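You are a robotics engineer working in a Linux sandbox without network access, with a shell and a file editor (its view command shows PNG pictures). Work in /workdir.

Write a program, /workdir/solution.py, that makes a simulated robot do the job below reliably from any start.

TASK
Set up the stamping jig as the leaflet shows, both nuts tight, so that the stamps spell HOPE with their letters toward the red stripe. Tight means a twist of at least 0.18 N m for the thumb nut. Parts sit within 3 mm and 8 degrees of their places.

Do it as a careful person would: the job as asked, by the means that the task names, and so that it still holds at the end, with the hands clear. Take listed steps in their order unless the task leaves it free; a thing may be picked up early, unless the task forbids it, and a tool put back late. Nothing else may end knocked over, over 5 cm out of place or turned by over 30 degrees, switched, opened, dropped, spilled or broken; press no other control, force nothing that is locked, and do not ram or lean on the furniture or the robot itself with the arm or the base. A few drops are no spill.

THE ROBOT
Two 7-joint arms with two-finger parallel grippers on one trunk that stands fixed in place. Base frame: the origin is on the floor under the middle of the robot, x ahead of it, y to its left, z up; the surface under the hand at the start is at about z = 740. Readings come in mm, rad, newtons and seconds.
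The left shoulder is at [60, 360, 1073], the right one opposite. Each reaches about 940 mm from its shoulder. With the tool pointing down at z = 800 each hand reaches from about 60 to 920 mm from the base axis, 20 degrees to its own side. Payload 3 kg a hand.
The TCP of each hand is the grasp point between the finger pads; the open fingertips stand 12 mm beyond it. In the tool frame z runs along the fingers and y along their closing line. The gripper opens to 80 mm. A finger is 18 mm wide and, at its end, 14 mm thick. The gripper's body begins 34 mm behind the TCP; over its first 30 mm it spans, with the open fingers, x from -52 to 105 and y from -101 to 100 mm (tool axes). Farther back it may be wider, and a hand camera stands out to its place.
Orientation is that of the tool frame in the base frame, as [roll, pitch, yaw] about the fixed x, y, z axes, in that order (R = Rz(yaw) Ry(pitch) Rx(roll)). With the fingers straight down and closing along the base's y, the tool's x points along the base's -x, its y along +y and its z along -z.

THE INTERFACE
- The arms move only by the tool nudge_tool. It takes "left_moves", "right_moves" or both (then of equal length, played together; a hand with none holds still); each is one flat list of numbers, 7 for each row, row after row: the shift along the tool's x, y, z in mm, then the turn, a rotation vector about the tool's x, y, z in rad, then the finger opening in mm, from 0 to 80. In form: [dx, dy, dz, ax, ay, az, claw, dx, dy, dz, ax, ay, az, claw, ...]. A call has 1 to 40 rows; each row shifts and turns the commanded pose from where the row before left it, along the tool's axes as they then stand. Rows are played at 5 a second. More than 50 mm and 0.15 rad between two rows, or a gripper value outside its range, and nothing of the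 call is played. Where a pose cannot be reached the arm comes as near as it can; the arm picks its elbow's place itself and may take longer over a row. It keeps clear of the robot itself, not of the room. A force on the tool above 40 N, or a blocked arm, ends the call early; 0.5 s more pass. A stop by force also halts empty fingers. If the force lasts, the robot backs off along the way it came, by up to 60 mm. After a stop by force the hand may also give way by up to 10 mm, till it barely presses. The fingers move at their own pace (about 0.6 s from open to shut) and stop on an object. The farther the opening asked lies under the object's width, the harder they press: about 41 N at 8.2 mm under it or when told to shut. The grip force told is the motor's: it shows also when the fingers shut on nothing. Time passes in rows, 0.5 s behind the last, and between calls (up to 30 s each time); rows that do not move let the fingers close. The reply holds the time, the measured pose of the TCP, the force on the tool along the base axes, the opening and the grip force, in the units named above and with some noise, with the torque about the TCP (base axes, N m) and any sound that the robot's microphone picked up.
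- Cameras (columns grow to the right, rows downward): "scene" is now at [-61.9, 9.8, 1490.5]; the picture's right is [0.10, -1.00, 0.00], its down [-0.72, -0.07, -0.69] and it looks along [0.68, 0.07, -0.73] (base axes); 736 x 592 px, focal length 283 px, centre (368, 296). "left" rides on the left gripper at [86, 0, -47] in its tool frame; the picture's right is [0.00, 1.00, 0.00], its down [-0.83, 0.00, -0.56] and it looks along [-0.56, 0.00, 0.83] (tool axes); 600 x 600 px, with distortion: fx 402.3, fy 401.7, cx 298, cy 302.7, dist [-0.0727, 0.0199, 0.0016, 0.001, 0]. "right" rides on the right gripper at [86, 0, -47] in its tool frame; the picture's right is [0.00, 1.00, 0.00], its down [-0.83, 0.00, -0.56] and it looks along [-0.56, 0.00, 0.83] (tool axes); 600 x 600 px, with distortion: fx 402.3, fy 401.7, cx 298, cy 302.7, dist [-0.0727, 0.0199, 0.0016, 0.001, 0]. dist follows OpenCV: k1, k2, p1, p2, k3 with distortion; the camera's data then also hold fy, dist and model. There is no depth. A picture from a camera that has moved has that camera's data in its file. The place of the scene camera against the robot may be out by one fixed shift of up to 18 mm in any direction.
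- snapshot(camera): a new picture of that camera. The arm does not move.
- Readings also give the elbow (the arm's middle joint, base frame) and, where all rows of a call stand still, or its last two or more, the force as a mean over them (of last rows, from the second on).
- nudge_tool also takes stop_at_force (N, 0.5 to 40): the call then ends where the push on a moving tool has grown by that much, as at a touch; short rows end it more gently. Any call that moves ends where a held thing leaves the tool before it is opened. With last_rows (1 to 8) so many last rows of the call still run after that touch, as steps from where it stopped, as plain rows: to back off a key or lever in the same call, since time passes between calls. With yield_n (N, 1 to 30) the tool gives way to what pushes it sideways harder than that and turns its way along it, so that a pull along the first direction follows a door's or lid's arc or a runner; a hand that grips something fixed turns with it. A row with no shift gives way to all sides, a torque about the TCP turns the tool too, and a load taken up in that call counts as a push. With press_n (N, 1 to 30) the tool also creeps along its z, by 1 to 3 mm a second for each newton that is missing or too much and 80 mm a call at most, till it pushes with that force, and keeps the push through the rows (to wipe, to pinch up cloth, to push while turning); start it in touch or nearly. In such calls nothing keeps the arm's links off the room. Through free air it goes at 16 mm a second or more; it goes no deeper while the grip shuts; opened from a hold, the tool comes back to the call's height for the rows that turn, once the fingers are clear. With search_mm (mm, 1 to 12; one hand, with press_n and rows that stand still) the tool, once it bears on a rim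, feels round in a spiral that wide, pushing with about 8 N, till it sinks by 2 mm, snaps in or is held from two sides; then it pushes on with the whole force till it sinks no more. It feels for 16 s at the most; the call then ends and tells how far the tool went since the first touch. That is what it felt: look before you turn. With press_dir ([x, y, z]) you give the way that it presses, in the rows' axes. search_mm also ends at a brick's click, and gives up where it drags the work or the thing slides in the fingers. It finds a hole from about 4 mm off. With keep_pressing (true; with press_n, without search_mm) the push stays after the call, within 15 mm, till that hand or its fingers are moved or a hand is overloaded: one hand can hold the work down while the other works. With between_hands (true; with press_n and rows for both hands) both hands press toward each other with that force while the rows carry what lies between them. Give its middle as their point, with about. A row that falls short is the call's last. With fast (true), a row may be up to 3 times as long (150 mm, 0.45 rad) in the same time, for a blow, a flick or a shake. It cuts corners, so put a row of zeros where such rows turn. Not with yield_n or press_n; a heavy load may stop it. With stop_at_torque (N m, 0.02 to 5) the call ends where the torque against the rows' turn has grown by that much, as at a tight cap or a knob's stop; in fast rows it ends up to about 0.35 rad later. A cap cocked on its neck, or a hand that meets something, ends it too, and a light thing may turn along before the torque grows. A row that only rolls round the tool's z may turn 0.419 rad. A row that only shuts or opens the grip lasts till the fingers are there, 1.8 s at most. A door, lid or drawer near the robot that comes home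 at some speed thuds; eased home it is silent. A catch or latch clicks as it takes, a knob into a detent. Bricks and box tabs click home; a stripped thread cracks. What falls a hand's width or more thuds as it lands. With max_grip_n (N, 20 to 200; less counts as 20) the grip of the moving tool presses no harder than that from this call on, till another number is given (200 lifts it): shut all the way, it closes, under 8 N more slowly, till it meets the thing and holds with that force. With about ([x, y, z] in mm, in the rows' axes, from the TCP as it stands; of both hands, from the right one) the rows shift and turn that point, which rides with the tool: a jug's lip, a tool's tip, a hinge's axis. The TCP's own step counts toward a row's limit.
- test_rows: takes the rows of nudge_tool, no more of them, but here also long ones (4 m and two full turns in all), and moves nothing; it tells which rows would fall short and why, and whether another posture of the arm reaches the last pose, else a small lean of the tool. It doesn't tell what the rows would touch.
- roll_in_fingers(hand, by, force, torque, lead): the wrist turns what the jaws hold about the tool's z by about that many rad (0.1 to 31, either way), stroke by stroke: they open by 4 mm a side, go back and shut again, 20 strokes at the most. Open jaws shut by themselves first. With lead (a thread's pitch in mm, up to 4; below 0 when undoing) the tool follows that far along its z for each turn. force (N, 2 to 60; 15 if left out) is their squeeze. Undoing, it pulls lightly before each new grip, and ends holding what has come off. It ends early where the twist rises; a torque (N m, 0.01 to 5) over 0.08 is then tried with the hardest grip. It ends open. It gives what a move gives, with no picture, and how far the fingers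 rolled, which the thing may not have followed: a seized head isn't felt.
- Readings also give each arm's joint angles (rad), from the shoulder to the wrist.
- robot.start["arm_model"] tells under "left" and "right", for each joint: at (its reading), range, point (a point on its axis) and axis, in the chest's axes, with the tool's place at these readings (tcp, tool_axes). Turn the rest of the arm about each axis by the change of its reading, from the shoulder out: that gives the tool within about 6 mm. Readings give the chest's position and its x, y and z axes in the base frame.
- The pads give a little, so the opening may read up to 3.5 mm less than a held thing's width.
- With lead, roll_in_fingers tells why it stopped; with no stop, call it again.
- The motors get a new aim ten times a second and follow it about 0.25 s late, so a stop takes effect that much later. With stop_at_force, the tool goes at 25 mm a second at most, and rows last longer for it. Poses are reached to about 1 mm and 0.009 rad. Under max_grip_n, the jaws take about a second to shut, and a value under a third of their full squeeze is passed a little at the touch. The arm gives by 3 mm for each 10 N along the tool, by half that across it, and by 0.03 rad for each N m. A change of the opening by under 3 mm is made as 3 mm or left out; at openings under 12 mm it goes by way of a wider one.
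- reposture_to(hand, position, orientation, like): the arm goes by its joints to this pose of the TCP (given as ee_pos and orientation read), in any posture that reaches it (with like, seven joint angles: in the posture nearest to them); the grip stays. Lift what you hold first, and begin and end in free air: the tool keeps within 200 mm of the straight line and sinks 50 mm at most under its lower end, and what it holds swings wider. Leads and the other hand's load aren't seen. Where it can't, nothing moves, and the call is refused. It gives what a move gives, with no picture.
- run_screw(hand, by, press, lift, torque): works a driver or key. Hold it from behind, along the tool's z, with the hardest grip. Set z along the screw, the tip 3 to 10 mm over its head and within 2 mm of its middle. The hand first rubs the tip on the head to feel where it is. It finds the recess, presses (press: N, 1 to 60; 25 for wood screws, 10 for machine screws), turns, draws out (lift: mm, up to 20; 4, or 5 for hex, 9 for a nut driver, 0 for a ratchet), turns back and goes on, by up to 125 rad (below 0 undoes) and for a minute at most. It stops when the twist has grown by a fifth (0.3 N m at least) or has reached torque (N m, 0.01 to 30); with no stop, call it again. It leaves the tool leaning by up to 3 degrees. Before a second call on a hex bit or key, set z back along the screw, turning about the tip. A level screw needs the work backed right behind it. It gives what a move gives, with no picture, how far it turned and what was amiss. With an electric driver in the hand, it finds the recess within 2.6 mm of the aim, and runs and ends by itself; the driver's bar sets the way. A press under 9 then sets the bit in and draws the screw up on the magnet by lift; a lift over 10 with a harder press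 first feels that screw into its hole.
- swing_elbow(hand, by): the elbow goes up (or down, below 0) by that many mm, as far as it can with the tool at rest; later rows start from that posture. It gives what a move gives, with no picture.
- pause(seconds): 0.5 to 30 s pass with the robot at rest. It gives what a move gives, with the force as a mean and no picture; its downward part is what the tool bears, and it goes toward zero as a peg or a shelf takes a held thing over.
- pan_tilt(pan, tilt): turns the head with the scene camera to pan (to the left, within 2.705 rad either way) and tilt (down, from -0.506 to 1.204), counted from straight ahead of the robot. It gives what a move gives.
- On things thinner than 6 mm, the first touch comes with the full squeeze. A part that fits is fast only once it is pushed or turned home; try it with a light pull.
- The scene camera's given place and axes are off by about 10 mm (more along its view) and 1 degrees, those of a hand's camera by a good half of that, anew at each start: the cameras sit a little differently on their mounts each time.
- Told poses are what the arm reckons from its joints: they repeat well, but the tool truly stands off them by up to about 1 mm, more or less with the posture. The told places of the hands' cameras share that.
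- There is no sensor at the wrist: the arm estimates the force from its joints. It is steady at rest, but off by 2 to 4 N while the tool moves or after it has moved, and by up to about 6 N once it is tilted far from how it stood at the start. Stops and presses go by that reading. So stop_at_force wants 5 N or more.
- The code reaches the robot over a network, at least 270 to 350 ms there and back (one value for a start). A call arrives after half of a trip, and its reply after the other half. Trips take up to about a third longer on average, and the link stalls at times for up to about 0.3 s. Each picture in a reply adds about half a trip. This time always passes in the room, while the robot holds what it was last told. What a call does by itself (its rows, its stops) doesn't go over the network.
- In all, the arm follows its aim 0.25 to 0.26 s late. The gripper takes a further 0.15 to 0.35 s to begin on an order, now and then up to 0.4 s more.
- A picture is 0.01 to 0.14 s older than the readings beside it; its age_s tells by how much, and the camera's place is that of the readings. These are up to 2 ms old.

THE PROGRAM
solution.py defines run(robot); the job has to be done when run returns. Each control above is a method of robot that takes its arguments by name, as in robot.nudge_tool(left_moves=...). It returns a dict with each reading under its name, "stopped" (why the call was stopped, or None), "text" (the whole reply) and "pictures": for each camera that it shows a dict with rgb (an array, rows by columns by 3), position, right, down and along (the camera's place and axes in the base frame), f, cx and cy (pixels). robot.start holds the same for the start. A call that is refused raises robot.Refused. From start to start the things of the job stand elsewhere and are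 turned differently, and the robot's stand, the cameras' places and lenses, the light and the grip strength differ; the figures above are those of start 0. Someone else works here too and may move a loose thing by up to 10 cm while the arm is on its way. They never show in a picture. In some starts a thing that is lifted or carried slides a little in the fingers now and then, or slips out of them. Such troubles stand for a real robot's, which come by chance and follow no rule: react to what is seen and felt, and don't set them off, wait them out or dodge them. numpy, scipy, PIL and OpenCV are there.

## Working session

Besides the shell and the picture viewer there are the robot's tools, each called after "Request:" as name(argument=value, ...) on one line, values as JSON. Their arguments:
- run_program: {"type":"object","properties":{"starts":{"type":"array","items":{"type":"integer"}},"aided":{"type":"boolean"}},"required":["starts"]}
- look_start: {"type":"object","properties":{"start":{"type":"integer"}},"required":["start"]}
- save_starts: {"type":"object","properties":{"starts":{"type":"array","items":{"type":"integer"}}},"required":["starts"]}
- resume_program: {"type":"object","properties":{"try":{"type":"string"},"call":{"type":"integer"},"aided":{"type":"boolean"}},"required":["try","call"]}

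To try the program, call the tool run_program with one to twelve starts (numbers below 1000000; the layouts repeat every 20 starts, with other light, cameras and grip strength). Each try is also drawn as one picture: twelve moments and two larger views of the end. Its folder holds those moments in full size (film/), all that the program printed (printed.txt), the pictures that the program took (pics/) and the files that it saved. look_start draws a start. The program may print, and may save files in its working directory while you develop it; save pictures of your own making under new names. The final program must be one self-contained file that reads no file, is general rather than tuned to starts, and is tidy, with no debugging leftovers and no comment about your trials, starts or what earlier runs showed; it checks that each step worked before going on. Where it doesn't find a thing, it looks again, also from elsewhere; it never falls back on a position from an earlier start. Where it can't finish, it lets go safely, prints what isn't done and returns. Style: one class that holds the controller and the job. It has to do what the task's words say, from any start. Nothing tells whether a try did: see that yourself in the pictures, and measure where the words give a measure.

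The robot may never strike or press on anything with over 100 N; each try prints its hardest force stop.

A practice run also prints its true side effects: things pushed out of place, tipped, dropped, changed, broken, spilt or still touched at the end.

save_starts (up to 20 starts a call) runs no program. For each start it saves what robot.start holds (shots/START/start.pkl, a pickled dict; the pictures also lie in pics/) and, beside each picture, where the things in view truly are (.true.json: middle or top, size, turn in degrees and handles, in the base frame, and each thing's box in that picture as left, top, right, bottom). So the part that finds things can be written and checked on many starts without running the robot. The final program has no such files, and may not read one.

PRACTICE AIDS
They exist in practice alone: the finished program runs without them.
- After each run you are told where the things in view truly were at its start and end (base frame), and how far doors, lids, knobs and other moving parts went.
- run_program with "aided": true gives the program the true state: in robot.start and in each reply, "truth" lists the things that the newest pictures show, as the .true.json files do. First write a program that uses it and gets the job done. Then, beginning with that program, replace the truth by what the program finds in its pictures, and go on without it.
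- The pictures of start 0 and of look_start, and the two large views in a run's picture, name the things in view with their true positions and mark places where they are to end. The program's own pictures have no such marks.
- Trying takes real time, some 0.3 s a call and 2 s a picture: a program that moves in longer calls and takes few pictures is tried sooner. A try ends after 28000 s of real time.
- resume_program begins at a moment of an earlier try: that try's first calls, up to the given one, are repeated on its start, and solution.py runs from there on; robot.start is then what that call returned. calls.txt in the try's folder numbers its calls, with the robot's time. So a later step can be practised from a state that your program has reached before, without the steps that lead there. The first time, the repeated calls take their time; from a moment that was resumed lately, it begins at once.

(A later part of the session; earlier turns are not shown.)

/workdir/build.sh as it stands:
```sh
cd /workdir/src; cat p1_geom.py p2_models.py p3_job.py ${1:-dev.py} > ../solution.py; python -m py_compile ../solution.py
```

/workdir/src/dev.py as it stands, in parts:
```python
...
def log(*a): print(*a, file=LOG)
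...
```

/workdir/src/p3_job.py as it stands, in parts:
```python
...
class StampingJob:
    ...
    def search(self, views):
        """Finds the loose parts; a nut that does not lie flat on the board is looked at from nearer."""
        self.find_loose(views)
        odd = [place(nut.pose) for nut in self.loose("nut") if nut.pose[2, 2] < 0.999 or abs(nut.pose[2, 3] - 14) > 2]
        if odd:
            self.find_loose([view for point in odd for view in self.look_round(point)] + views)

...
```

```bash
cd /workdir && ls runs | tail -3 && grep -E "^ +#" runs/033_start43/log.txt | sed -E 's/ F\[.*\] w/ w/; s/\{.*\}//' | cut -c9-150; cat runs/033_start43/printed.txt
```

```text
032_start108
032_start109
033_start43
#167 t463.5 pause r rows0  p[605.2, -140.7, 959.5] w80.0/0.0 q [-1.8 -0.6  2.   1.9  0.6  1.2 -0. ] e1312   
#168 t465.1 nudge l rows4  p[398.8, 510.2, 1033.2] w80.0/0.0 q [-1.1 -0.6  0.7  2.7  0.5  1.1 -0.8] e1363   
#169 t467.2 repos l rows0  p[399.8, 510.1, 1032.5] w80.0/0.0 q [-0.5 -0.5  0.1  2.7  0.1  1.  -0.5] e1389   
#170 t470.9 nudge r rows14  p[400.0, -509.9, 1033.3] w80.0/0.1 q [-1.  -0.6  0.6  2.7  0.4  1.  -0.7] e1371   
#171 t472.8 repos r rows0  p[399.9, -510.3, 1032.8] w80.0/0.1 q [-0.5 -0.5  0.1  2.7  0.1  1.  -0.5] e1389   
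#172 t477.3 nudge r rows18  p[613.8, 50.4, 960.6] w80.0/0.0 q [ 0.2  0.7  0.6  1.4 -0.3  1.2  0.8] e1271   
#174 t481.7 nudge r rows15  p[688.6, -142.8, 945.0] w80.0/0.0 q [-0.2  0.7  0.7  1.6 -0.7  1.3 -0.8] e1279   
#176 t486.1 nudge r rows15  p[605.0, -140.7, 959.2] w80.0/0.1 q [-0.2  0.4  0.6  1.9 -0.2  1.1  0.5] e1341   
#178 t488.7 nudge r rows6  p[533.4, -50.3, 945.4] w80.0/0.1 q [-0.1  0.4  0.7  1.9 -0.1  1.2  0.7] e1333   
#180 t492.1 nudge r rows9  p[596.5, -270.4, 961.1] w80.0/0.1 q [-0.4  0.3  0.6  2.  -0.1  1.1  0.2] e1360   
#182 t497.3 nudge r rows19  p[757.5, -83.4, 906.8] w80.0/0.1 q [-0.1  0.9  0.7  1.3 -0.8  1.2 -1.4] e1210   
#184 t501.5 nudge r rows14  p[719.2, -166.0, 885.3] w80.0/0.1 q [-0.2  0.8  0.6  1.5 -0.5  1.1 -0.1] e1249   
#186 t505.1 nudge r rows11  p[695.0, 39.8, 907.2] w80.0/0.1 q [ 0.3  1.1  0.6  0.9 -0.7  1.5 -0.7] e1163   
#188 t508.8 nudge r rows11  p[612.3, 139.6, 939.6] w80.0/0.1 q [ 0.4  0.9  0.7  1.1 -0.5  1.3  0.3] e1205   
#190 t513.9 nudge r rows18  p[590.1, -509.9, 966.5] w80.0/0.1 q [-0.7  0.3  0.5  1.9 -0.2  1.2 -0.1] e1350   
#192 t516.7 nudge r rows7  p[418.7, -349.8, 966.5] w80.0/0.0 q [-0.6 -0.2  0.6  2.5  0.1  1.2 -0.1] e1397   
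#194 t519.7 nudge r rows7  p[418.5, -80.0, 966.1] w80.0/0.0 q [-0.3  0.1  0.9  2.3  0.2  1.2  0.5] e1384   
#196 t523.9 nudge r rows14  p[399.7, -510.1, 1033.5] w80.0/0.0 q [-0.7 -0.5  0.2  2.7  0.1  1.  -0.5] e1388   
#197 t527.9 nudge l rows16  p[614.3, 50.2, 960.7] w80.0/0.1 q [-0.   0.5  0.6  1.7 -0.2  1.1  0.6] e1313   
#199 t532.2 nudge l rows15  p[687.0, 244.5, 946.1] w80.0/0.1 q [-0.3  0.5  0.7  1.8 -0.7  1.1 -0.9] e1310   
#201 t536.6 nudge l rows15  p[604.3, 241.5, 960.6] w80.0/0.2 q [-0.3  0.3  0.6  2.  -0.1  1.   0.3] e1359   
#203 t539.2 nudge l rows6  p[531.4, 150.7, 947.2] w80.0/0.1 q [-0.2  0.3  0.6  2.1 -0.   1.1  0.4] e1361   
#205 t542.3 nudge l rows9  p[593.6, 371.4, 961.8] w80.0/0.0 q [-0.5  0.2  0.5  2.1 -0.1  1.1  0.1] e1365   
#207 t547.6 nudge l rows19  p[757.2, 185.2, 908.8] w80.0/0.0 q [-0.2  0.8  0.7  1.5 -0.8  1.  -1.5] e1247   
#209 t551.8 nudge l rows14  p[718.9, 267.4, 887.3] w80.0/0.0 q [-0.3  0.7  0.5  1.6 -0.4  1.  -0.3] e1273   
#211 t555.4 nudge l rows11  p[706.4, 52.6, 907.9] w80.0/0.0 q [ 0.1  0.9  0.6  1.3 -0.7  1.4 -0.8] e1220   
#213 t559.1 nudge l rows11  p[612.5, -38.6, 939.6] w80.0/0.0 q [ 0.1  0.7  0.6  1.5 -0.4  1.2  0.3] e1275   
#215 t564.2 nudge l rows18  p[586.0, 611.0, 965.6] w80.0/0.0 q [-0.7  0.4  0.3  1.8 -0.2  1.3 -0.3] e1336   
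#217 t567.1 nudge l rows7  p[418.0, 449.9, 967.6] w80.0/0.1 q [-0.6 -0.2  0.4  2.5 -0.   1.2 -0.2] e1397   
#219 t569.9 nudge l rows7  p[417.9, 180.4, 967.4] w80.0/0.1 q [-0.3 -0.1  0.7  2.4  0.2  1.2  0.3] e1394   
#221 t573.7 nudge l rows12  p[399.4, 511.0, 1032.5] w80.0/0.0 q [-0.6 -0.5  0.2  2.7  0.1  1.  -0.5] e1389   
```

```bash
cd /workdir && sh build.sh && cp -r src keep/src034 && grep -c "RESUME = None" solution.py
```

```text
1
```

Request:
run_program(starts=[109,110,111,112,113,114,115,116,117,118,119,120], aided=true)

```text
start 109: the program ran to its end; ended at 1175 s after 361 calls; force stops 0; side effects: none; picture: runs/034_start109/film.png
truly, at the start (base frame, mm): brass name plate middle [662.0, 190.0, 760.0], turned -90.0 degrees; stamp guide middle [732.0, 190.0, 759.0], turned -90.0 degrees; blue letter stamp middle [752.0, -205.0, 785.0], turned -90.0 degrees; yellow letter stamp middle [752.0, -125.0, 785.0], turned -90.0 degrees; green letter stamp middle [752.0, -245.0, 785.0], turned -90.0 degrees; orange letter stamp middle [752.0, -165.0, 785.0], turned -90.0 degrees; thumb nut middle [619.0, 150.0, 756.0], turned 153.0 degrees; thumb nut middle [824.0, -192.0, 756.0], turned -160.0 degrees; stamping jig middle [687.0, 0.0, 777.0], turned -90.0 degrees; brown job board middle [717.0, 0.0, 755.0], turned -90.0 degrees
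truly, at the end (base frame, mm): brass name plate middle [689.0, -1.0, 778.0], turned -90.0 degrees; stamp guide middle [689.0, -1.0, 788.0], turned -90.0 degrees; blue letter stamp middle [690.0, 30.0, 814.0], turned -90.0 degrees; yellow letter stamp middle [690.0, 10.0, 814.0], turned -90.0 degrees; green letter stamp middle [690.0, -11.0, 814.0], turned -90.0 degrees; orange letter stamp middle [690.0, -30.0, 814.0], turned -90.0 degrees; thumb nut middle [689.0, -60.0, 805.0], turned 101.0 degrees; thumb nut middle [689.0, 60.0, 805.0], turned -54.0 degrees; teal mailer left inner wall middle [482.0, -636.0, 741.0], turned to -0.0 degrees (shut 90.0, open 0.0); teal mailer left wall top middle [482.0, -665.0, 741.0], turned to -0.0 degrees (shut 90.0, open 0.0); pendant box middle [572.0, -610.0, 749.0], turned -86.0 degrees; teal mailer left front ear middle [406.0, -703.0, 741.0], turned to -0.0 degrees (shut 90.0, open 0.0); teal mailer left outer wall middle [482.0, -695.0, 741.0], turned to -0.0 degrees (shut 90.0, open 0.0); teal mailer left back ear middle [559.0, -703.0, 741.0], turned to 0.0 degrees (shut 90.0, open 0.0); wax tin middle [662.0, -610.0, 748.0], turned -90.0 degrees; teal mailer front wall middle [405.0, -810.0, 741.0], turned to 0.0 degrees (shut 90.0, open 0.0)
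truly, parts that move: teal mailer left inner wall turns from 90 (shut) to 0 (open) degrees: -0 at the start, -0 to -0 on the way, -0 at the end; teal mailer left wall top turns from 90 (shut) to 0 (open) degrees: -0 at the start, -0 to -0 on the way, -0 at the end; teal mailer left front ear turns from 90 (shut) to 0 (open) degrees: -0 at the start, -0 to -0 on the way, -0 at the end; teal mailer left outer wall turns from 90 (shut) to 0 (open) degrees: -0 at the start, -0 to -0 on the way, -0 at the end; teal mailer left back ear turns from 90 (shut) to 0 (open) degrees: 0 at the start, 0 to 0 on the way, 0 at the end; teal mailer front wall turns from 90 (shut) to 0 (open) degrees: 0 at the start, 0 to 0 on the way, 0 at the end; teal mailer left lid wing turns from 90 (shut) to 0 (open) degrees: 0 at the start, 0 to 0 on the way, 0 at the end; teal mailer tuck flap turns from 90 (shut) to 0 (open) degrees: -0 at the start, -0 to -0 on the way, -0 at the end
the nut was missed by the fingers
the nut slipped out of the fingers
The jig is set up and spells HOPE.

start 110: the program ran to its end; ended at 1167 s after 377 calls; force stops 0; side effects: none; picture: runs/034_start110/film.png
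truly, at the start (base frame, mm): brass name plate middle [662.0, 240.0, 760.0], turned -90.0 degrees; stamp guide middle [732.0, 240.0, 759.0], turned -90.0 degrees; blue letter stamp middle [752.0, -155.0, 785.0], turned -90.0 degrees; yellow letter stamp middle [752.0, -75.0, 785.0], turned -90.0 degrees; green letter stamp middle [752.0, -195.0, 785.0], turned -90.0 degrees; orange letter stamp middle [752.0, -115.0, 785.0], turned -90.0 degrees; thumb nut middle [837.0, -146.0, 749.0], turned 67.0 degrees; thumb nut middle [619.0, -23.0, 756.0], turned 146.0 degrees; stamping jig middle [687.0, 50.0, 777.0], turned -90.0 degrees; brown job board middle [717.0, 50.0, 755.0], turned -90.0 degrees; pendant box middle [572.0, -560.0, 749.0], turned -86.0 degrees; teal mailer left inner wall middle [482.0, -586.0, 741.0], turned to -0.0 degrees (shut 90.0, open 0.0); wax tin middle [662.0, -560.0, 748.0], turned -90.0 degrees; teal mailer left wall top middle [482.0, -615.0, 741.0], turned to -0.0 degrees (shut 90.0, open 0.0)
truly, at the end (base frame, mm): stamp guide middle [685.0, 50.0, 788.0], turned -89.0 degrees; blue letter stamp middle [685.0, 81.0, 814.0], turned -89.0 degrees; yellow letter stamp middle [685.0, 61.0, 814.0], turned -89.0 degrees; green letter stamp middle [686.0, 40.0, 814.0], turned -89.0 degrees; orange letter stamp middle [686.0, 20.0, 814.0], turned -89.0 degrees; thumb nut middle [685.0, 110.0, 805.0], turned -54.0 degrees; thumb nut middle [686.0, -10.0, 805.0], turned 173.0 degrees; teal mailer left inner wall middle [482.0, -586.0, 741.0], turned to -0.0 degrees (shut 90.0, open 0.0); teal mailer left wall top middle [482.0, -615.0, 741.0], turned to -0.0 degrees (shut 90.0, open 0.0); teal mailer left front ear middle [405.0,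 -653.0, 741.0], turned to -0.0 degrees (shut 90.0, open 0.0); teal mailer left outer wall middle [482.0, -645.0, 741.0], turned to -0.0 degrees (shut 90.0, open 0.0); pendant box middle [572.0, -560.0, 749.0], turned -86.0 degrees; teal mailer left back ear middle [559.0, -653.0, 741.0], turned to 0.0 degrees (shut 90.0, open 0.0); teal mailer front wall middle [404.0, -760.0, 741.0], turned to 0.0 degrees (shut 90.0, open 0.0); wax tin middle [662.0, -560.0, 748.0], turned -90.0 degrees; teal mailer middle [482.0, -760.0, 741.0], turned -90.0 degrees
truly, parts that move: teal mailer left inner wall turns from 90 (shut) to 0 (open) degrees: -0 at the start, -0 to -0 on the way, -0 at the end; teal mailer left wall top turns from 90 (shut) to 0 (open) degrees: -0 at the start, -0 to -0 on the way, -0 at the end; teal mailer left front ear turns from 90 (shut) to 0 (open) degrees: -0 at the start, -0 to -0 on the way, -0 at the end; teal mailer left outer wall turns from 90 (shut) to 0 (open) degrees: -0 at the start, -0 to -0 on the way, -0 at the end; teal mailer left back ear turns from 90 (shut) to 0 (open) degrees: 0 at the start, 0 to 0 on the way, 0 at the end; teal mailer front wall turns from 90 (shut) to 0 (open) degrees: 0 at the start, 0 to 0 on the way, 0 at the end
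the guide is not where it was
the nut slipped out of the fingers
the stamp slipped out of the fingers
The jig is set up and spells HOPE.

start 111: the program ran to its end; ended at 1003 s after 327 calls; force stops 0; side effects: none; picture: runs/034_start111/film.png
truly, at the start (base frame, mm): brass name plate middle [712.0, 290.0, 760.0], turned -90.0 degrees; stamp guide middle [782.0, 290.0, 759.0], turned -90.0 degrees; blue letter stamp middle [802.0, -105.0, 785.0], turned -90.0 degrees; yellow letter stamp middle [802.0, -25.0, 785.0], turned -90.0 degrees; green letter stamp middle [802.0, -145.0, 785.0], turned -90.0 degrees; orange letter stamp middle [802.0, -65.0, 785.0], turned -90.0 degrees; thumb nut middle [738.0, -179.0, 756.0], turned 70.0 degrees; thumb nut middle [706.0, -36.0, 756.0], turned 124.0 degrees; stamping jig middle [737.0, 100.0, 777.0], turned -90.0 degrees; brown job board middle [767.0, 100.0, 755.0], turned -90.0 degrees; teal mailer left inner wall middle [532.0, -536.0, 741.0], turned to -0.0 degrees (shut 90.0, open 0.0); pendant box middle [622.0, -510.0, 749.0], turned -86.0 degrees; teal mailer left wall top middle [532.0, -565.0, 741.0], turned to -0.0 degrees (shut 90.0, open 0.0); teal mailer left front ear middle [455.0, -603.0, 741.0], turned to -0.0 degrees (shut 90.0, open 0.0); teal mailer left outer wall middle [532.0, -595.0, 741.0], turned to -0.0 degrees (shut 90.0, open 0.0); wax tin middle [712.0, -510.0, 748.0], turned -90.0 degrees
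truly, at the end (base frame, mm): stamp guide middle [734.0, 100.0, 788.0], turned -89.0 degrees; blue letter stamp middle [734.0, 130.0, 814.0], turned -89.0 degrees; yellow letter stamp middle [734.0, 110.0, 814.0], turned -90.0 degrees; green letter stamp middle [735.0, 90.0, 814.0], turned -90.0 degrees; orange letter stamp middle [735.0, 70.0, 814.0], turned -90.0 degrees; thumb nut middle [734.0, 160.0, 805.0], turned 60.0 degrees; thumb nut middle [735.0, 40.0, 805.0], turned 173.0 degrees; teal mailer left front ear middle [455.0, -603.0, 741.0], turned to -0.0 degrees (shut 90.0, open 0.0); teal mailer left inner wall middle [532.0, -536.0, 741.0], turned to -0.0 degrees (shut 90.0, open 0.0); teal mailer left wall top middle [532.0, -565.0, 741.0], turned to -0.0 degrees (shut 90.0, open 0.0); teal mailer left outer wall middle [532.0, -595.0, 741.0], turned to -0.0 degrees (shut 90.0, open 0.0); teal mailer front wall middle [454.0, -710.0, 741.0], turned to 0.0 degrees (shut 90.0, open 0.0); pendant box middle [622.0, -510.0, 749.0], turned -86.0 degrees; teal mailer left back ear middle [609.0, -603.0, 741.0], turned to 0.0 degrees (shut 90.0, open 0.0); teal mailer middle [532.0, -710.0, 741.0], turned -90.0 degrees; teal mailer back wall middle [610.0, -710.0, 741.0], turned to -0.0 degrees (shut 90.0, open 0.0)
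truly, parts that move: teal mailer left inner wall turns from 90 (shut) to 0 (open) degrees: -0 at the start, -0 to -0 on the way, -0 at the end; teal mailer left wall top turns from 90 (shut) to 0 (open) degrees: -0 at the start, -0 to -0 on the way, -0 at the end; teal mailer left front ear turns from 90 (shut) to 0 (open) degrees: -0 at the start, -0 to -0 on the way, -0 at the end; teal mailer left outer wall turns from 90 (shut) to 0 (open) degrees: -0 at the start, -0 to -0 on the way, -0 at the end; teal mailer front wall turns from 90 (shut) to 0 (open) degrees: 0 at the start, 0 to 0 on the way, 0 at the end; teal mailer left back ear turns from 90 (shut) to 0 (open) degrees: 0 at the start, 0 to 0 on the way, 0 at the end; teal mailer left lid wing turns from 90 (shut) to 0 (open) degrees: 0 at the start, 0 to 0 on the way, 0 at the end; teal mailer back wall turns from 90 (shut) to 0 (open) degrees: -0 at the start, -0 to -0 on the way, -0 at the end
the nut slipped out of the fingers
The jig is set up and spells HOPE.

start 112: the program ran to its end; ended at 1111 s after 328 calls; force stops 0; side effects: none; picture: runs/034_start112/film.png
truly, at the start (base frame, mm): brass name plate middle [662.0, 290.0, 760.0], turned -90.0 degrees; stamp guide middle [615.0, 169.0, 759.0], turned -88.0 degrees; blue letter stamp middle [752.0, -105.0, 785.0], turned -90.0 degrees; yellow letter stamp middle [752.0, -25.0, 785.0], turned -90.0 degrees; green letter stamp middle [752.0, -145.0, 785.0], turned -90.0 degrees; orange letter stamp middle [752.0, -65.0, 785.0], turned -90.0 degrees; thumb nut middle [838.0, -143.0, 749.0], turned -144.0 degrees; thumb nut middle [706.0, -155.0, 756.0], turned 28.0 degrees; stamping jig middle [687.0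, 100.0, 777.0], turned -90.0 degrees; brown job board middle [717.0, 100.0, 755.0], turned -90.0 degrees; pendant box middle [572.0, -510.0, 749.0], turned -86.0 degrees; wax tin middle [662.0, -510.0, 748.0], turned -90.0 degrees; teal mailer left inner wall middle [482.0, -536.0, 741.0], turned to -0.0 degrees (shut 90.0, open 0.0); teal mailer left wall top middle [482.0, -565.0, 741.0], turned to -0.0 degrees (shut 90.0, open 0.0)
truly, at the end (base frame, mm): stamp guide middle [683.0, 100.0, 788.0], turned -90.0 degrees; blue letter stamp middle [683.0, 130.0, 814.0], turned -90.0 degrees; yellow letter stamp middle [683.0, 110.0, 814.0], turned -89.0 degrees; green letter stamp middle [683.0, 90.0, 814.0], turned -90.0 degrees; orange letter stamp middle [683.0, 70.0, 814.0], turned -90.0 degrees; thumb nut middle [683.0, 161.0, 805.0], turned 104.0 degrees; thumb nut middle [684.0, 41.0, 805.0], turned -86.0 degrees; teal mailer left inner wall middle [482.0, -536.0, 741.0], turned to -0.0 degrees (shut 90.0, open 0.0); teal mailer left front ear middle [406.0, -603.0, 741.0], turned to -0.0 degrees (shut 90.0, open 0.0); teal mailer left wall top middle [482.0, -565.0, 741.0], turned to -0.0 degrees (shut 90.0, open 0.0); teal mailer left outer wall middle [482.0, -595.0, 741.0], turned to -0.0 degrees (shut 90.0, open 0.0); pendant box middle [572.0, -510.0, 749.0], turned -86.0 degrees; teal mailer left back ear middle [559.0, -603.0, 741.0], turned to 0.0 degrees (shut 90.0, open 0.0); teal mailer front wall middle [405.0, -710.0, 741.0], turned to 0.0 degrees (shut 90.0, open 0.0); teal mailer middle [482.0, -710.0, 741.0], turned -90.0 degrees; wax tin middle [662.0, -510.0, 748.0], turned -90.0 degrees
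truly, parts that move: teal mailer left inner wall turns from 90 (shut) to 0 (open) degrees: -0 at the start, -0 to -0 on the way, -0 at the end; teal mailer left wall top turns from 90 (shut) to 0 (open) degrees: -0 at the start, -0 to -0 on the way, -0 at the end; teal mailer left front ear turns from 90 (shut) to 0 (open) degrees: -0 at the start, -0 to -0 on the way, -0 at the end; teal mailer left outer wall turns from 90 (shut) to 0 (open) degrees: -0 at the start, -0 to -0 on the way, -0 at the end; teal mailer left back ear turns from 90 (shut) to 0 (open) degrees: 0 at the start, 0 to 0 on the way, 0 at the end; teal mailer front wall turns from 90 (shut) to 0 (open) degrees: 0 at the start, 0 to 0 on the way, 0 at the end
the nut is not where it was
The jig is set up and spells HOPE.

start 113: the program ran to its end; ended at 949 s after 300 calls; force stops 0; side effects: none; picture: runs/034_start113/film.png
truly, at the start (base frame, mm): brass name plate middle [662.0, 240.0, 760.0], turned -90.0 degrees; stamp guide middle [596.0, 188.0, 757.0], turned 71.0 degrees; blue letter stamp middle [752.0, -155.0, 785.0], turned -90.0 degrees; yellow letter stamp middle [752.0, -75.0, 785.0], turned -90.0 degrees; green letter stamp middle [752.0, -195.0, 785.0], turned -90.0 degrees; orange letter stamp middle [752.0, -115.0, 785.0], turned -90.0 degrees; thumb nut middle [710.0, -197.0, 756.0], turned 95.0 degrees; thumb nut middle [608.0, -181.0, 756.0], turned -17.0 degrees; stamping jig middle [687.0, 50.0, 777.0], turned -90.0 degrees; pendant box middle [572.0, -560.0, 749.0], turned -86.0 degrees; brown job board middle [717.0, 50.0, 755.0], turned -90.0 degrees; wax tin middle [662.0, -560.0, 748.0], turned -90.0 degrees; teal mailer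 left inner wall middle [482.0, -586.0, 741.0], turned to -0.0 degrees (shut 90.0, open 0.0); teal mailer left wall top middle [482.0, -615.0, 741.0], turned to -0.0 degrees (shut 90.0, open 0.0)
truly, at the end (base frame, mm): brass name plate middle [684.0, 51.0, 778.0], turned -91.0 degrees; stamp guide middle [683.0, 51.0, 788.0], turned 89.0 degrees; blue letter stamp middle [683.0, 80.0, 814.0], turned -91.0 degrees; yellow letter stamp middle [683.0, 61.0, 814.0], turned -91.0 degrees; green letter stamp middle [683.0, 41.0, 814.0], turned -91.0 degrees; orange letter stamp middle [683.0, 21.0, 814.0], turned -91.0 degrees; thumb nut middle [685.0, 110.0, 805.0], turned 7.0 degrees; thumb nut middle [683.0, -10.0, 805.0], turned -21.0 degrees; teal mailer left inner wall middle [482.0, -586.0, 741.0], turned to -0.0 degrees (shut 90.0, open 0.0); teal mailer left wall top middle [482.0, -615.0, 741.0], turned to -0.0 degrees (shut 90.0, open 0.0); teal mailer left front ear middle [406.0, -653.0, 741.0], turned to -0.0 degrees (shut 90.0, open 0.0); teal mailer left outer wall middle [482.0, -645.0, 741.0], turned to -0.0 degrees (shut 90.0, open 0.0); pendant box middle [572.0, -560.0, 749.0], turned -86.0 degrees; teal mailer left back ear middle [559.0, -653.0, 741.0], turned to 0.0 degrees (shut 90.0, open 0.0); teal mailer front wall middle [405.0, -760.0, 741.0], turned to 0.0 degrees (shut 90.0, open 0.0); wax tin middle [662.0, -560.0, 748.0], turned -90.0 degrees
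truly, parts that move: teal mailer left inner wall turns from 90 (shut) to 0 (open) degrees: -0 at the start, -0 to -0 on the way, -0 at the end; teal mailer left wall top turns from 90 (shut) to 0 (open) degrees: -0 at the start, -0 to -0 on the way, -0 at the end; teal mailer left front ear turns from 90 (shut) to 0 (open) degrees: -0 at the start, -0 to -0 on the way, -0 at the end; teal mailer left outer wall turns from 90 (shut) to 0 (open) degrees: -0 at the start, -0 to -0 on the way, -0 at the end; teal mailer left back ear turns from 90 (shut) to 0 (open) degrees: 0 at the start, 0 to 0 on the way, 0 at the end; teal mailer front wall turns from 90 (shut) to 0 (open) degrees: 0 at the start, 0 to 0 on the way, 0 at the end
The jig is set up and spells HOPE.

start 114: the program ran to its end; ended at 985 s after 321 calls; force stops 0; side effects: none; picture: runs/034_start114/film.png
truly, at the start (base frame, mm): brass name plate middle [562.0, 290.0, 760.0], turned -90.0 degrees; stamp guide middle [632.0, 290.0, 759.0], turned -90.0 degrees; blue letter stamp middle [652.0, -105.0, 785.0], turned -90.0 degrees; yellow letter stamp middle [652.0, -25.0, 785.0], turned -90.0 degrees; green letter stamp middle [652.0, -145.0, 785.0], turned -90.0 degrees; orange letter stamp middle [652.0, -65.0, 785.0], turned -90.0 degrees; thumb nut middle [584.0, -95.0, 756.0], turned -94.0 degrees; thumb nut middle [537.0, -190.0, 749.0], turned -38.0 degrees; stamping jig middle [587.0, 100.0, 777.0], turned -90.0 degrees; brown job board middle [617.0, 100.0, 755.0], turned -90.0 degrees; pendant box middle [472.0, -510.0, 749.0], turned -86.0 degrees; wax tin middle [562.0, -510.0, 748.0], turned -90.0 degrees
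truly, at the end (base frame, mm): brass name plate middle [586.0, 99.0, 778.0], turned -90.0 degrees; stamp guide middle [586.0, 99.0, 788.0], turned -90.0 degrees; blue letter stamp middle [586.0, 130.0, 814.0], turned -90.0 degrees; yellow letter stamp middle [587.0, 109.0, 814.0], turned -89.0 degrees; green letter stamp middle [587.0, 89.0, 814.0], turned -90.0 degrees; orange letter stamp middle [587.0, 69.0, 814.0], turned -90.0 degrees; thumb nut middle [586.0, 40.0, 805.0], turned -36.0 degrees; thumb nut middle [586.0, 160.0, 805.0], turned -76.0 degrees; teal mailer left inner wall middle [382.0, -536.0, 741.0], turned to -0.0 degrees (shut 90.0, open 0.0); pendant box middle [472.0, -510.0, 749.0], turned -86.0 degrees; teal mailer left wall top middle [382.0, -565.0, 741.0], turned to -0.0 degrees (shut 90.0, open 0.0); teal mailer left outer wall middle [382.0, -595.0, 741.0], turned to -0.0 degrees (shut 90.0, open 0.0); teal mailer left back ear middle [459.0, -603.0, 741.0], turned to 0.0 degrees (shut 90.0, open 0.0); teal mailer left front ear middle [306.0, -603.0, 741.0], turned to -0.0 degrees (shut 90.0, open 0.0); wax tin middle [562.0, -510.0, 748.0], turned -90.0 degrees; teal mailer left lid wing middle [537.0, -614.0, 741.0], turned to 0.0 degrees (shut 90.0, open 0.0)
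truly, parts that move: teal mailer left inner wall turns from 90 (shut) to 0 (open) degrees: -0 at the start, -0 to -0 on the way, -0 at the end; teal mailer left wall top turns from 90 (shut) to 0 (open) degrees: -0 at the start, -0 to -0 on the way, -0 at the end; teal mailer left outer wall turns from 90 (shut) to 0 (open) degrees: -0 at the start, -0 to -0 on the way, -0 at the end; teal mailer left back ear turns from 90 (shut) to 0 (open) degrees: 0 at the start, 0 to 0 on the way, 0 at the end; teal mailer left front ear turns from 90 (shut) to 0 (open) degrees: -0 at the start, -0 to -0 on the way, -0 at the end; teal mailer left lid wing turns from 90 (shut) to 0 (open) degrees: 0 at the start, 0 to 0 on the way, 0 at the end
the stamp slipped out of the fingers
The jig is set up and spells HOPE.

start 115: the program ran to its end; ended at 935 s after 290 calls; force stops 0; side effects: none; picture: runs/034_start115/film.png
truly, at the start (base frame, mm): brass name plate middle [562.0, 290.0, 760.0], turned -90.0 degrees; stamp guide middle [632.0, 290.0, 759.0], turned -90.0 degrees; blue letter stamp middle [652.0, -105.0, 785.0], turned -90.0 degrees; yellow letter stamp middle [652.0, -25.0, 785.0], turned -90.0 degrees; green letter stamp middle [652.0, -145.0, 785.0], turned -90.0 degrees; orange letter stamp middle [652.0, -65.0, 785.0], turned -90.0 degrees; thumb nut middle [497.0, 80.0, 749.0], turned 6.0 degrees; thumb nut middle [611.0, -123.0, 756.0], turned -19.0 degrees; stamping jig middle [587.0, 100.0, 777.0], turned -90.0 degrees; brown job board middle [617.0, 100.0, 755.0], turned -90.0 degrees; stamping jig leaflet middle [865.0, 44.0, 873.0], turned -94.0 degrees; wax tin middle [562.0, -510.0, 748.0], turned -90.0 degrees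; pendant box middle [472.0, -510.0, 749.0], turned -86.0 degrees
truly, at the end (base frame, mm): brass name plate middle [586.0, 100.0, 778.0], turned -90.0 degrees; stamp guide middle [586.0, 100.0, 788.0], turned -90.0 degrees; blue letter stamp middle [586.0, 130.0, 814.0], turned -90.0 degrees; yellow letter stamp middle [586.0, 110.0, 814.0], turned -90.0 degrees; green letter stamp middle [586.0, 90.0, 814.0], turned -90.0 degrees; orange letter stamp middle [586.0, 71.0, 815.0], turned -90.0 degrees; thumb nut middle [586.0, 160.0, 805.0], turned 31.0 degrees; thumb nut middle [586.0, 40.0, 805.0], turned -121.0 degrees; teal mailer left inner wall middle [382.0, -536.0, 741.0], turned to -0.0 degrees (shut 90.0, open 0.0); pendant box middle [472.0, -510.0, 749.0], turned -86.0 degrees; teal mailer left wall top middle [382.0, -565.0, 741.0], turned to -0.0 degrees (shut 90.0, open 0.0); teal mailer left outer wall middle [382.0, -595.0, 741.0], turned to -0.0 degrees (shut 90.0, open 0.0); teal mailer left back ear middle [459.0, -603.0, 741.0], turned to 0.0 degrees (shut 90.0, open 0.0); teal mailer left front ear middle [306.0, -603.0, 741.0], turned to -0.0 degrees (shut 90.0, open 0.0); wax tin middle [562.0, -510.0, 748.0], turned -90.0 degrees; teal mailer left lid wing middle [537.0, -614.0, 741.0], turned to 0.0 degrees (shut 90.0, open 0.0)
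truly, parts that move: teal mailer left inner wall turns from 90 (shut) to 0 (open) degrees: -0 at the start, -0 to -0 on the way, -0 at the end; teal mailer left wall top turns from 90 (shut) to 0 (open) degrees: -0 at the start, -0 to -0 on the way, -0 at the end; teal mailer left outer wall turns from 90 (shut) to 0 (open) degrees: -0 at the start, -0 to -0 on the way, -0 at the end; teal mailer left back ear turns from 90 (shut) to 0 (open) degrees: 0 at the start, 0 to 0 on the way, 0 at the end; teal mailer left front ear turns from 90 (shut) to 0 (open) degrees: -0 at the start, -0 to -0 on the way, -0 at the end; teal mailer left lid wing turns from 90 (shut) to 0 (open) degrees: 0 at the start, 0 to 0 on the way, 0 at the end
The jig is set up and spells HOPE.

start 116: the program ran to its end; ended at 1096 s after 356 calls; force stops 0; side effects: none; picture: runs/034_start116/film.png
truly, at the start (base frame, mm): brass name plate middle [562.0, 290.0, 760.0], turned -90.0 degrees; stamp guide middle [631.0, 275.0, 759.0], turned 97.0 degrees; blue letter stamp middle [652.0, -105.0, 785.0], turned -90.0 degrees; yellow letter stamp middle [652.0, -25.0, 785.0], turned -90.0 degrees; green letter stamp middle [652.0, -145.0, 785.0], turned -90.0 degrees; orange letter stamp middle [652.0, -65.0, 785.0], turned -90.0 degrees; thumb nut middle [697.0, -53.0, 756.0], turned -145.0 degrees; thumb nut middle [498.0, -105.0, 750.0], turned -105.0 degrees; stamping jig middle [587.0, 100.0, 777.0], turned -90.0 degrees; brown job board middle [617.0, 100.0, 755.0], turned -90.0 degrees; stamping jig leaflet middle [880.0, 171.0, 873.0], turned -92.0 degrees; wax tin middle [562.0, -510.0, 748.0], turned -90.0 degrees; pendant box middle [472.0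, -510.0, 749.0], turned -86.0 degrees
truly, at the end (base frame, mm): stamp guide middle [586.0, 99.0, 788.0], turned 90.0 degrees; blue letter stamp middle [587.0, 129.0, 814.0], turned -90.0 degrees; yellow letter stamp middle [586.0, 109.0, 814.0], turned -90.0 degrees; green letter stamp middle [587.0, 89.0, 814.0], turned -90.0 degrees; orange letter stamp middle [586.0, 69.0, 814.0], turned -90.0 degrees; thumb nut middle [587.0, 39.0, 805.0], turned -57.0 degrees; thumb nut middle [587.0, 159.0, 805.0], turned -125.0 degrees; teal mailer left inner wall middle [382.0, -536.0, 741.0], turned to -0.0 degrees (shut 90.0, open 0.0); pendant box middle [472.0, -510.0, 749.0], turned -86.0 degrees; teal mailer left wall top middle [382.0, -565.0, 741.0], turned to -0.0 degrees (shut 90.0, open 0.0); teal mailer left outer wall middle [382.0, -595.0, 741.0], turned to -0.0 degrees (shut 90.0, open 0.0); teal mailer left back ear middle [459.0, -603.0, 741.0], turned to 0.0 degrees (shut 90.0, open 0.0); teal mailer left front ear middle [306.0, -603.0, 741.0], turned to -0.0 degrees (shut 90.0, open 0.0); wax tin middle [562.0, -510.0, 748.0], turned -90.0 degrees; teal mailer left lid wing middle [537.0, -614.0, 741.0], turned to 0.0 degrees (shut 90.0, open 0.0); teal mailer middle [382.0, -710.0, 741.0], turned -90.0 degrees
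truly, parts that move: teal mailer left inner wall turns from 90 (shut) to 0 (open) degrees: -0 at the start, -0 to -0 on the way, -0 at the end; teal mailer left wall top turns from 90 (shut) to 0 (open) degrees: -0 at the start, -0 to -0 on the way, -0 at the end; teal mailer left outer wall turns from 90 (shut) to 0 (open) degrees: -0 at the start, -0 to -0 on the way, -0 at the end; teal mailer left back ear turns from 90 (shut) to 0 (open) degrees: 0 at the start, 0 to 0 on the way, 0 at the end; teal mailer left front ear turns from 90 (shut) to 0 (open) degrees: -0 at the start, -0 to -0 on the way, -0 at the end; teal mailer left lid wing turns from 90 (shut) to 0 (open) degrees: 0 at the start, 0 to 0 on the way, 0 at the end
the guide is not where it was
The jig is set up and spells HOPE.

start 117: the program ran to its end; ended at 1292 s after 368 calls; force stops 0; side effects: none; picture: runs/034_start117/film.png
truly, at the start (base frame, mm): brass name plate middle [562.0, 140.0, 760.0], turned -90.0 degrees; stamp guide middle [632.0, 140.0, 759.0], turned -90.0 degrees; blue letter stamp middle [652.0, -255.0, 785.0], turned -90.0 degrees; yellow letter stamp middle [652.0, -175.0, 785.0], turned -90.0 degrees; green letter stamp middle [652.0, -295.0, 785.0], turned -90.0 degrees; orange letter stamp middle [652.0, -215.0, 785.0], turned -90.0 degrees; thumb nut middle [619.0, -251.0, 756.0], turned 6.0 degrees; thumb nut middle [546.0, -326.0, 756.0], turned 55.0 degrees; stamping jig middle [587.0, -50.0, 777.0], turned -90.0 degrees; brown job board middle [617.0, -50.0, 755.0], turned -90.0 degrees; pendant box middle [472.0, -660.0, 749.0], turned -86.0 degrees; wax tin middle [562.0, -660.0, 748.0], turned -90.0 degrees; stamping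 jig leaflet middle [902.0, -22.0, 873.0], turned -86.0 degrees; teal mailer left inner wall middle [382.0, -686.0, 741.0], turned to -0.0 degrees (shut 90.0, open 0.0)
truly, at the end (base frame, mm): brass name plate middle [586.0, -51.0, 778.0], turned -89.0 degrees; stamp guide middle [586.0, -51.0, 788.0], turned -89.0 degrees; blue letter stamp middle [586.0, -21.0, 814.0], turned -90.0 degrees; yellow letter stamp middle [586.0, -41.0, 814.0], turned -90.0 degrees; green letter stamp middle [587.0, -61.0, 814.0], turned -90.0 degrees; orange letter stamp middle [587.0, -81.0, 814.0], turned -90.0 degrees; thumb nut middle [586.0, 9.0, 805.0], turned -75.0 degrees; thumb nut middle [586.0, -111.0, 805.0], turned 43.0 degrees; pendant box middle [472.0, -660.0, 749.0], turned -86.0 degrees; teal mailer left inner wall middle [382.0, -686.0, 741.0], turned to -0.0 degrees (shut 90.0, open 0.0); teal mailer left wall top middle [382.0, -715.0, 741.0], turned to -0.0 degrees (shut 90.0, open 0.0); wax tin middle [562.0, -660.0, 748.0], turned -90.0 degrees; teal mailer left outer wall middle [382.0, -745.0, 741.0], turned to -0.0 degrees (shut 90.0, open 0.0); teal mailer left back ear middle [459.0, -753.0, 741.0], turned to 0.0 degrees (shut 90.0, open 0.0); teal mailer left front ear middle [305.0, -753.0, 741.0], turned to -0.0 degrees (shut 90.0, open 0.0); teal mailer left lid wing middle [537.0, -764.0, 741.0], turned to 0.0 degrees (shut 90.0, open 0.0)
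truly, parts that move: teal mailer left inner wall turns from 90 (shut) to 0 (open) degrees: -0 at the start, -0 to -0 on the way, -0 at the end; teal mailer left wall top turns from 90 (shut) to 0 (open) degrees: -0 at the start, -0 to -0 on the way, -0 at the end; teal mailer left outer wall turns from 90 (shut) to 0 (open) degrees: -0 at the start, -0 to -0 on the way, -0 at the end; teal mailer left back ear turns from 90 (shut) to 0 (open) degrees: 0 at the start, 0 to 0 on the way, 0 at the end; teal mailer left front ear turns from 90 (shut) to 0 (open) degrees: -0 at the start, -0 to -0 on the way, -0 at the end; teal mailer left lid wing turns from 90 (shut) to 0 (open) degrees: 0 at the start, 0 to 0 on the way, 0 at the end
the nut slipped out of the fingers
the stamp slipped out of the fingers
The jig is set up and spells HOPE.

start 118: the program ran to its end; ended at 940 s after 288 calls; force stops 0; side effects: none; picture: runs/034_start118/film.png
truly, at the start (base frame, mm): brass name plate middle [712.0, 140.0, 760.0], turned -90.0 degrees; stamp guide middle [782.0, 140.0, 759.0], turned -90.0 degrees; blue letter stamp middle [802.0, -255.0, 785.0], turned -90.0 degrees; yellow letter stamp middle [802.0, -175.0, 785.0], turned -90.0 degrees; green letter stamp middle [802.0, -295.0, 785.0], turned -90.0 degrees; orange letter stamp middle [802.0, -215.0, 785.0], turned -90.0 degrees; thumb nut middle [663.0, -307.0, 756.0], turned -117.0 degrees; thumb nut middle [868.0, -303.0, 756.0], turned 98.0 degrees; stamping jig middle [737.0, -50.0, 777.0], turned -90.0 degrees; brown job board middle [767.0, -50.0, 755.0], turned -90.0 degrees
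truly, at the end (base frame, mm): brass name plate middle [736.0, -51.0, 778.0], turned -90.0 degrees; stamp guide middle [735.0, -51.0, 788.0], turned -90.0 degrees; blue letter stamp middle [736.0, -20.0, 814.0], turned -90.0 degrees; yellow letter stamp middle [736.0, -41.0, 814.0], turned -90.0 degrees; green letter stamp middle [736.0, -61.0, 814.0], turned -90.0 degrees; orange letter stamp middle [736.0, -81.0, 814.0], turned -90.0 degrees; thumb nut middle [736.0, -110.0, 805.0], turned -124.0 degrees; thumb nut middle [736.0, 10.0, 805.0], turned 37.0 degrees; teal mailer left inner wall middle [532.0, -686.0, 741.0], turned to -0.0 degrees (shut 90.0, open 0.0); teal mailer left wall top middle [532.0, -715.0, 741.0], turned to -0.0 degrees (shut 90.0, open 0.0); teal mailer left front ear middle [456.0, -753.0, 741.0], turned to -0.0 degrees (shut 90.0, open 0.0); pendant box middle [622.0, -660.0, 749.0], turned -86.0 degrees; teal mailer left outer wall middle [532.0, -745.0, 741.0], turned to -0.0 degrees (shut 90.0, open 0.0); teal mailer left back ear middle [609.0, -753.0, 741.0], turned to 0.0 degrees (shut 90.0, open 0.0); wax tin middle [712.0, -660.0, 748.0], turned -90.0 degrees
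truly, parts that move: teal mailer left inner wall turns from 90 (shut) to 0 (open) degrees: -0 at the start, -0 to -0 on the way, -0 at the end; teal mailer left wall top turns from 90 (shut) to 0 (open) degrees: -0 at the start, -0 to -0 on the way, -0 at the end; teal mailer left front ear turns from 90 (shut) to 0 (open) degrees: -0 at the start, -0 to -0 on the way, -0 at the end; teal mailer left outer wall turns from 90 (shut) to 0 (open) degrees: -0 at the start, -0 to -0 on the way, -0 at the end; teal mailer left back ear turns from 90 (shut) to 0 (open) degrees: 0 at the start, 0 to 0 on the way, 0 at the end
The jig is set up and spells HOPE.

start 119: the program ran to its end; ended at 980 s after 312 calls; force stops 0; side effects: none; picture: runs/034_start119/film.png
truly, at the start (base frame, mm): brass name plate middle [562.0, 190.0, 760.0], turned -90.0 degrees; stamp guide middle [632.0, 190.0, 759.0], turned -90.0 degrees; blue letter stamp middle [652.0, -205.0, 785.0], turned -90.0 degrees; yellow letter stamp middle [652.0, -125.0, 785.0], turned -90.0 degrees; green letter stamp middle [652.0, -245.0, 785.0], turned -90.0 degrees; orange letter stamp middle [652.0, -165.0, 785.0], turned -90.0 degrees; thumb nut middle [569.0, -243.0, 756.0], turned 177.0 degrees; thumb nut middle [497.0, -235.0, 750.0], turned 87.0 degrees; stamping jig leaflet middle [884.0, 55.0, 873.0], turned -85.0 degrees; stamping jig middle [587.0, 0.0, 777.0], turned -90.0 degrees; brown job board middle [617.0, 0.0, 755.0], turned -90.0 degrees; wax tin middle [562.0, -610.0, 748.0], turned -90.0 degrees; pendant box middle [472.0, -610.0, 749.0], turned -86.0 degrees
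truly, at the end (base frame, mm): brass name plate middle [585.0, 0.0, 778.0], turned -90.0 degrees; stamp guide middle [585.0, 1.0, 788.0], turned -90.0 degrees; blue letter stamp middle [585.0, 30.0, 814.0], turned -90.0 degrees; yellow letter stamp middle [585.0, 11.0, 814.0], turned -90.0 degrees; green letter stamp middle [585.0, -9.0, 814.0], turned -90.0 degrees; orange letter stamp middle [585.0, -30.0, 814.0], turned -90.0 degrees; thumb nut middle [585.0, -60.0, 805.0], turned -160.0 degrees; thumb nut middle [585.0, 60.0, 805.0], turned 47.0 degrees; pendant box middle [472.0, -610.0, 749.0], turned -86.0 degrees; teal mailer left inner wall middle [382.0, -636.0, 741.0], turned to -0.0 degrees (shut 90.0, open 0.0); teal mailer left wall top middle [382.0, -665.0, 741.0], turned to -0.0 degrees (shut 90.0, open 0.0); wax tin middle [562.0, -610.0, 748.0], turned -90.0 degrees; teal mailer left outer wall middle [382.0, -695.0, 741.0], turned to -0.0 degrees (shut 90.0, open 0.0); teal mailer left back ear middle [459.0, -703.0, 741.0], turned to 0.0 degrees (shut 90.0, open 0.0); teal mailer left front ear middle [306.0, -703.0, 741.0], turned to -0.0 degrees (shut 90.0, open 0.0); teal mailer left lid wing middle [537.0, -714.0, 741.0], turned to 0.0 degrees (shut 90.0, open 0.0)
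truly, parts that move: teal mailer left inner wall turns from 90 (shut) to 0 (open) degrees: -0 at the start, -0 to -0 on the way, -0 at the end; teal mailer left wall top turns from 90 (shut) to 0 (open) degrees: -0 at the start, -0 to -0 on the way, -0 at the end; teal mailer left outer wall turns from 90 (shut) to 0 (open) degrees: -0 at the start, -0 to -0 on the way, -0 at the end; teal mailer left back ear turns from 90 (shut) to 0 (open) degrees: 0 at the start, 0 to 0 on the way, 0 at the end; teal mailer left front ear turns from 90 (shut) to 0 (open) degrees: -0 at the start, -0 to -0 on the way, -0 at the end; teal mailer left lid wing turns from 90 (shut) to 0 (open) degrees: 0 at the start, 0 to 0 on the way, 0 at the end
The jig is set up and spells HOPE.

start 120: the program ran to its end; ended at 948 s after 265 calls; force stops 0; side effects: none; picture: runs/034_start120/film.png
truly, at the start (base frame, mm): brass name plate middle [612.0, 240.0, 760.0], turned -90.0 degrees; stamp guide middle [570.0, 100.0, 759.0], turned -88.0 degrees; blue letter stamp middle [702.0, -155.0, 785.0], turned -90.0 degrees; yellow letter stamp middle [702.0, -75.0, 785.0], turned -90.0 degrees; green letter stamp middle [702.0, -195.0, 785.0], turned -90.0 degrees; orange letter stamp middle [702.0, -115.0, 785.0], turned -90.0 degrees; thumb nut middle [767.0, -203.0, 756.0], turned 167.0 degrees; thumb nut middle [649.0, -223.0, 756.0], turned 60.0 degrees; stamping jig middle [637.0, 50.0, 777.0], turned -90.0 degrees; wax tin middle [612.0, -560.0, 748.0], turned -90.0 degrees; pendant box middle [522.0, -560.0, 749.0], turned -86.0 degrees; brown job board middle [667.0, 50.0, 755.0], turned -90.0 degrees; teal mailer left inner wall middle [432.0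, -586.0, 741.0], turned to -0.0 degrees (shut 90.0, open 0.0); teal mailer left lid wing middle [587.0, -664.0, 741.0], turned to 0.0 degrees (shut 90.0, open 0.0); teal mailer left wall top middle [432.0, -615.0, 741.0], turned to -0.0 degrees (shut 90.0, open 0.0)
truly, at the end (base frame, mm): stamp guide middle [635.0, 51.0, 788.0], turned -90.0 degrees; blue letter stamp middle [636.0, 81.0, 814.0], turned -90.0 degrees; yellow letter stamp middle [636.0, 61.0, 814.0], turned -90.0 degrees; green letter stamp middle [635.0, 41.0, 814.0], turned -90.0 degrees; orange letter stamp middle [635.0, 21.0, 814.0], turned -90.0 degrees; thumb nut middle [636.0, -10.0, 805.0], turned 126.0 degrees; thumb nut middle [636.0, 110.0, 805.0], turned 77.0 degrees; teal mailer left inner wall middle [432.0, -586.0, 741.0], turned to -0.0 degrees (shut 90.0, open 0.0); teal mailer left wall top middle [432.0, -615.0, 741.0], turned to -0.0 degrees (shut 90.0, open 0.0); pendant box middle [522.0, -560.0, 749.0], turned -86.0 degrees; teal mailer left outer wall middle [432.0, -645.0, 741.0], turned to -0.0 degrees (shut 90.0, open 0.0); teal mailer left front ear middle [356.0, -653.0, 741.0], turned to -0.0 degrees (shut 90.0, open 0.0); teal mailer left back ear middle [509.0, -653.0, 741.0], turned to 0.0 degrees (shut 90.0, open 0.0); wax tin middle [612.0, -560.0, 748.0], turned -90.0 degrees; teal mailer left lid wing middle [587.0, -664.0, 741.0], turned to 0.0 degrees (shut 90.0, open 0.0); teal mailer middle [432.0, -760.0, 741.0], turned -90.0 degrees
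truly, parts that move: teal mailer left inner wall turns from 90 (shut) to 0 (open) degrees: -0 at the start, -0 to -0 on the way, -0 at the end; teal mailer left lid wing turns from 90 (shut) to 0 (open) degrees: 0 at the start, 0 to 0 on the way, 0 at the end; teal mailer left wall top turns from 90 (shut) to 0 (open) degrees: -0 at the start, -0 to -0 on the way, -0 at the end; teal mailer left outer wall turns from 90 (shut) to 0 (open) degrees: -0 at the start, -0 to -0 on the way, -0 at the end; teal mailer left front ear turns from 90 (shut) to 0 (open) degrees: -0 at the start, -0 to -0 on the way, -0 at the end; teal mailer left back ear turns from 90 (shut) to 0 (open) degrees: 0 at the start, 0 to 0 on the way, 0 at the end
The jig is set up and spells HOPE.
```

```bash
cd /workdir && python - <<'EOF'
import glob,re
for d in sorted(glob.glob('runs/034_start*')):
    out=[]
    for l in open(d+'/log.txt'):
        if ' roll_ ' in l:
            t=re.search(r"'torque': ([\d.]+)",l)[1]; r=re.search(r"'fingers rolled': ([\d.-]+)",l)[1]
            out.append(f"{float(r):.1f}{'T' if 'torque asked' in l else 'S' if 'twist' in l else ''}{' |' if t=='0.45' else ''}")
    print(d[-3:],*out)
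EOF
python -c "
from PIL import Image
im=Image.open('/workdir/runs/032_start109/pics/182_right.png').rotate(180)
im2=Image.open('/workdir/start0/pics/000_scene.png')
print(im2.size)
"; ls v | head -40
```

```text
109 19.0 16.6T 4.0 | 18.5 16.5T 4.0 |
110 18.9 16.2T 0.4T | 18.3 16.9T 0.0T |
111 18.5 16.8T 0.4T | 18.2 17.3T 0.3T |
112 18.7 16.5T 0.2T | 18.3 17.0T 2.9T |
113 18.9 17.6 2.5T 4.0 | 18.5 17.7 0.0T 4.0 |
114 18.9 16.2T 0.4T | 18.5 16.8T 4.0 |
115 18.9 16.2T 0.8T | 18.5 16.8T 4.0 |
116 18.9 16.2T 0.2T | 18.5 17.6T 0.9T |
117 19.2 18.9 8.5T 4.0 | 18.9 18.9 10.5 12.6 4.0 |
118 19.0 16.4T 4.0 | 18.5 16.5T 4.0 |
119 19.0 16.4T 0.9T | 18.9 16.2T 3.2T |
120 18.9 18.0T 4.0 | 18.5 18.5 15.4 8.9 4.0 |
(736, 592)
a.png
b.png
```

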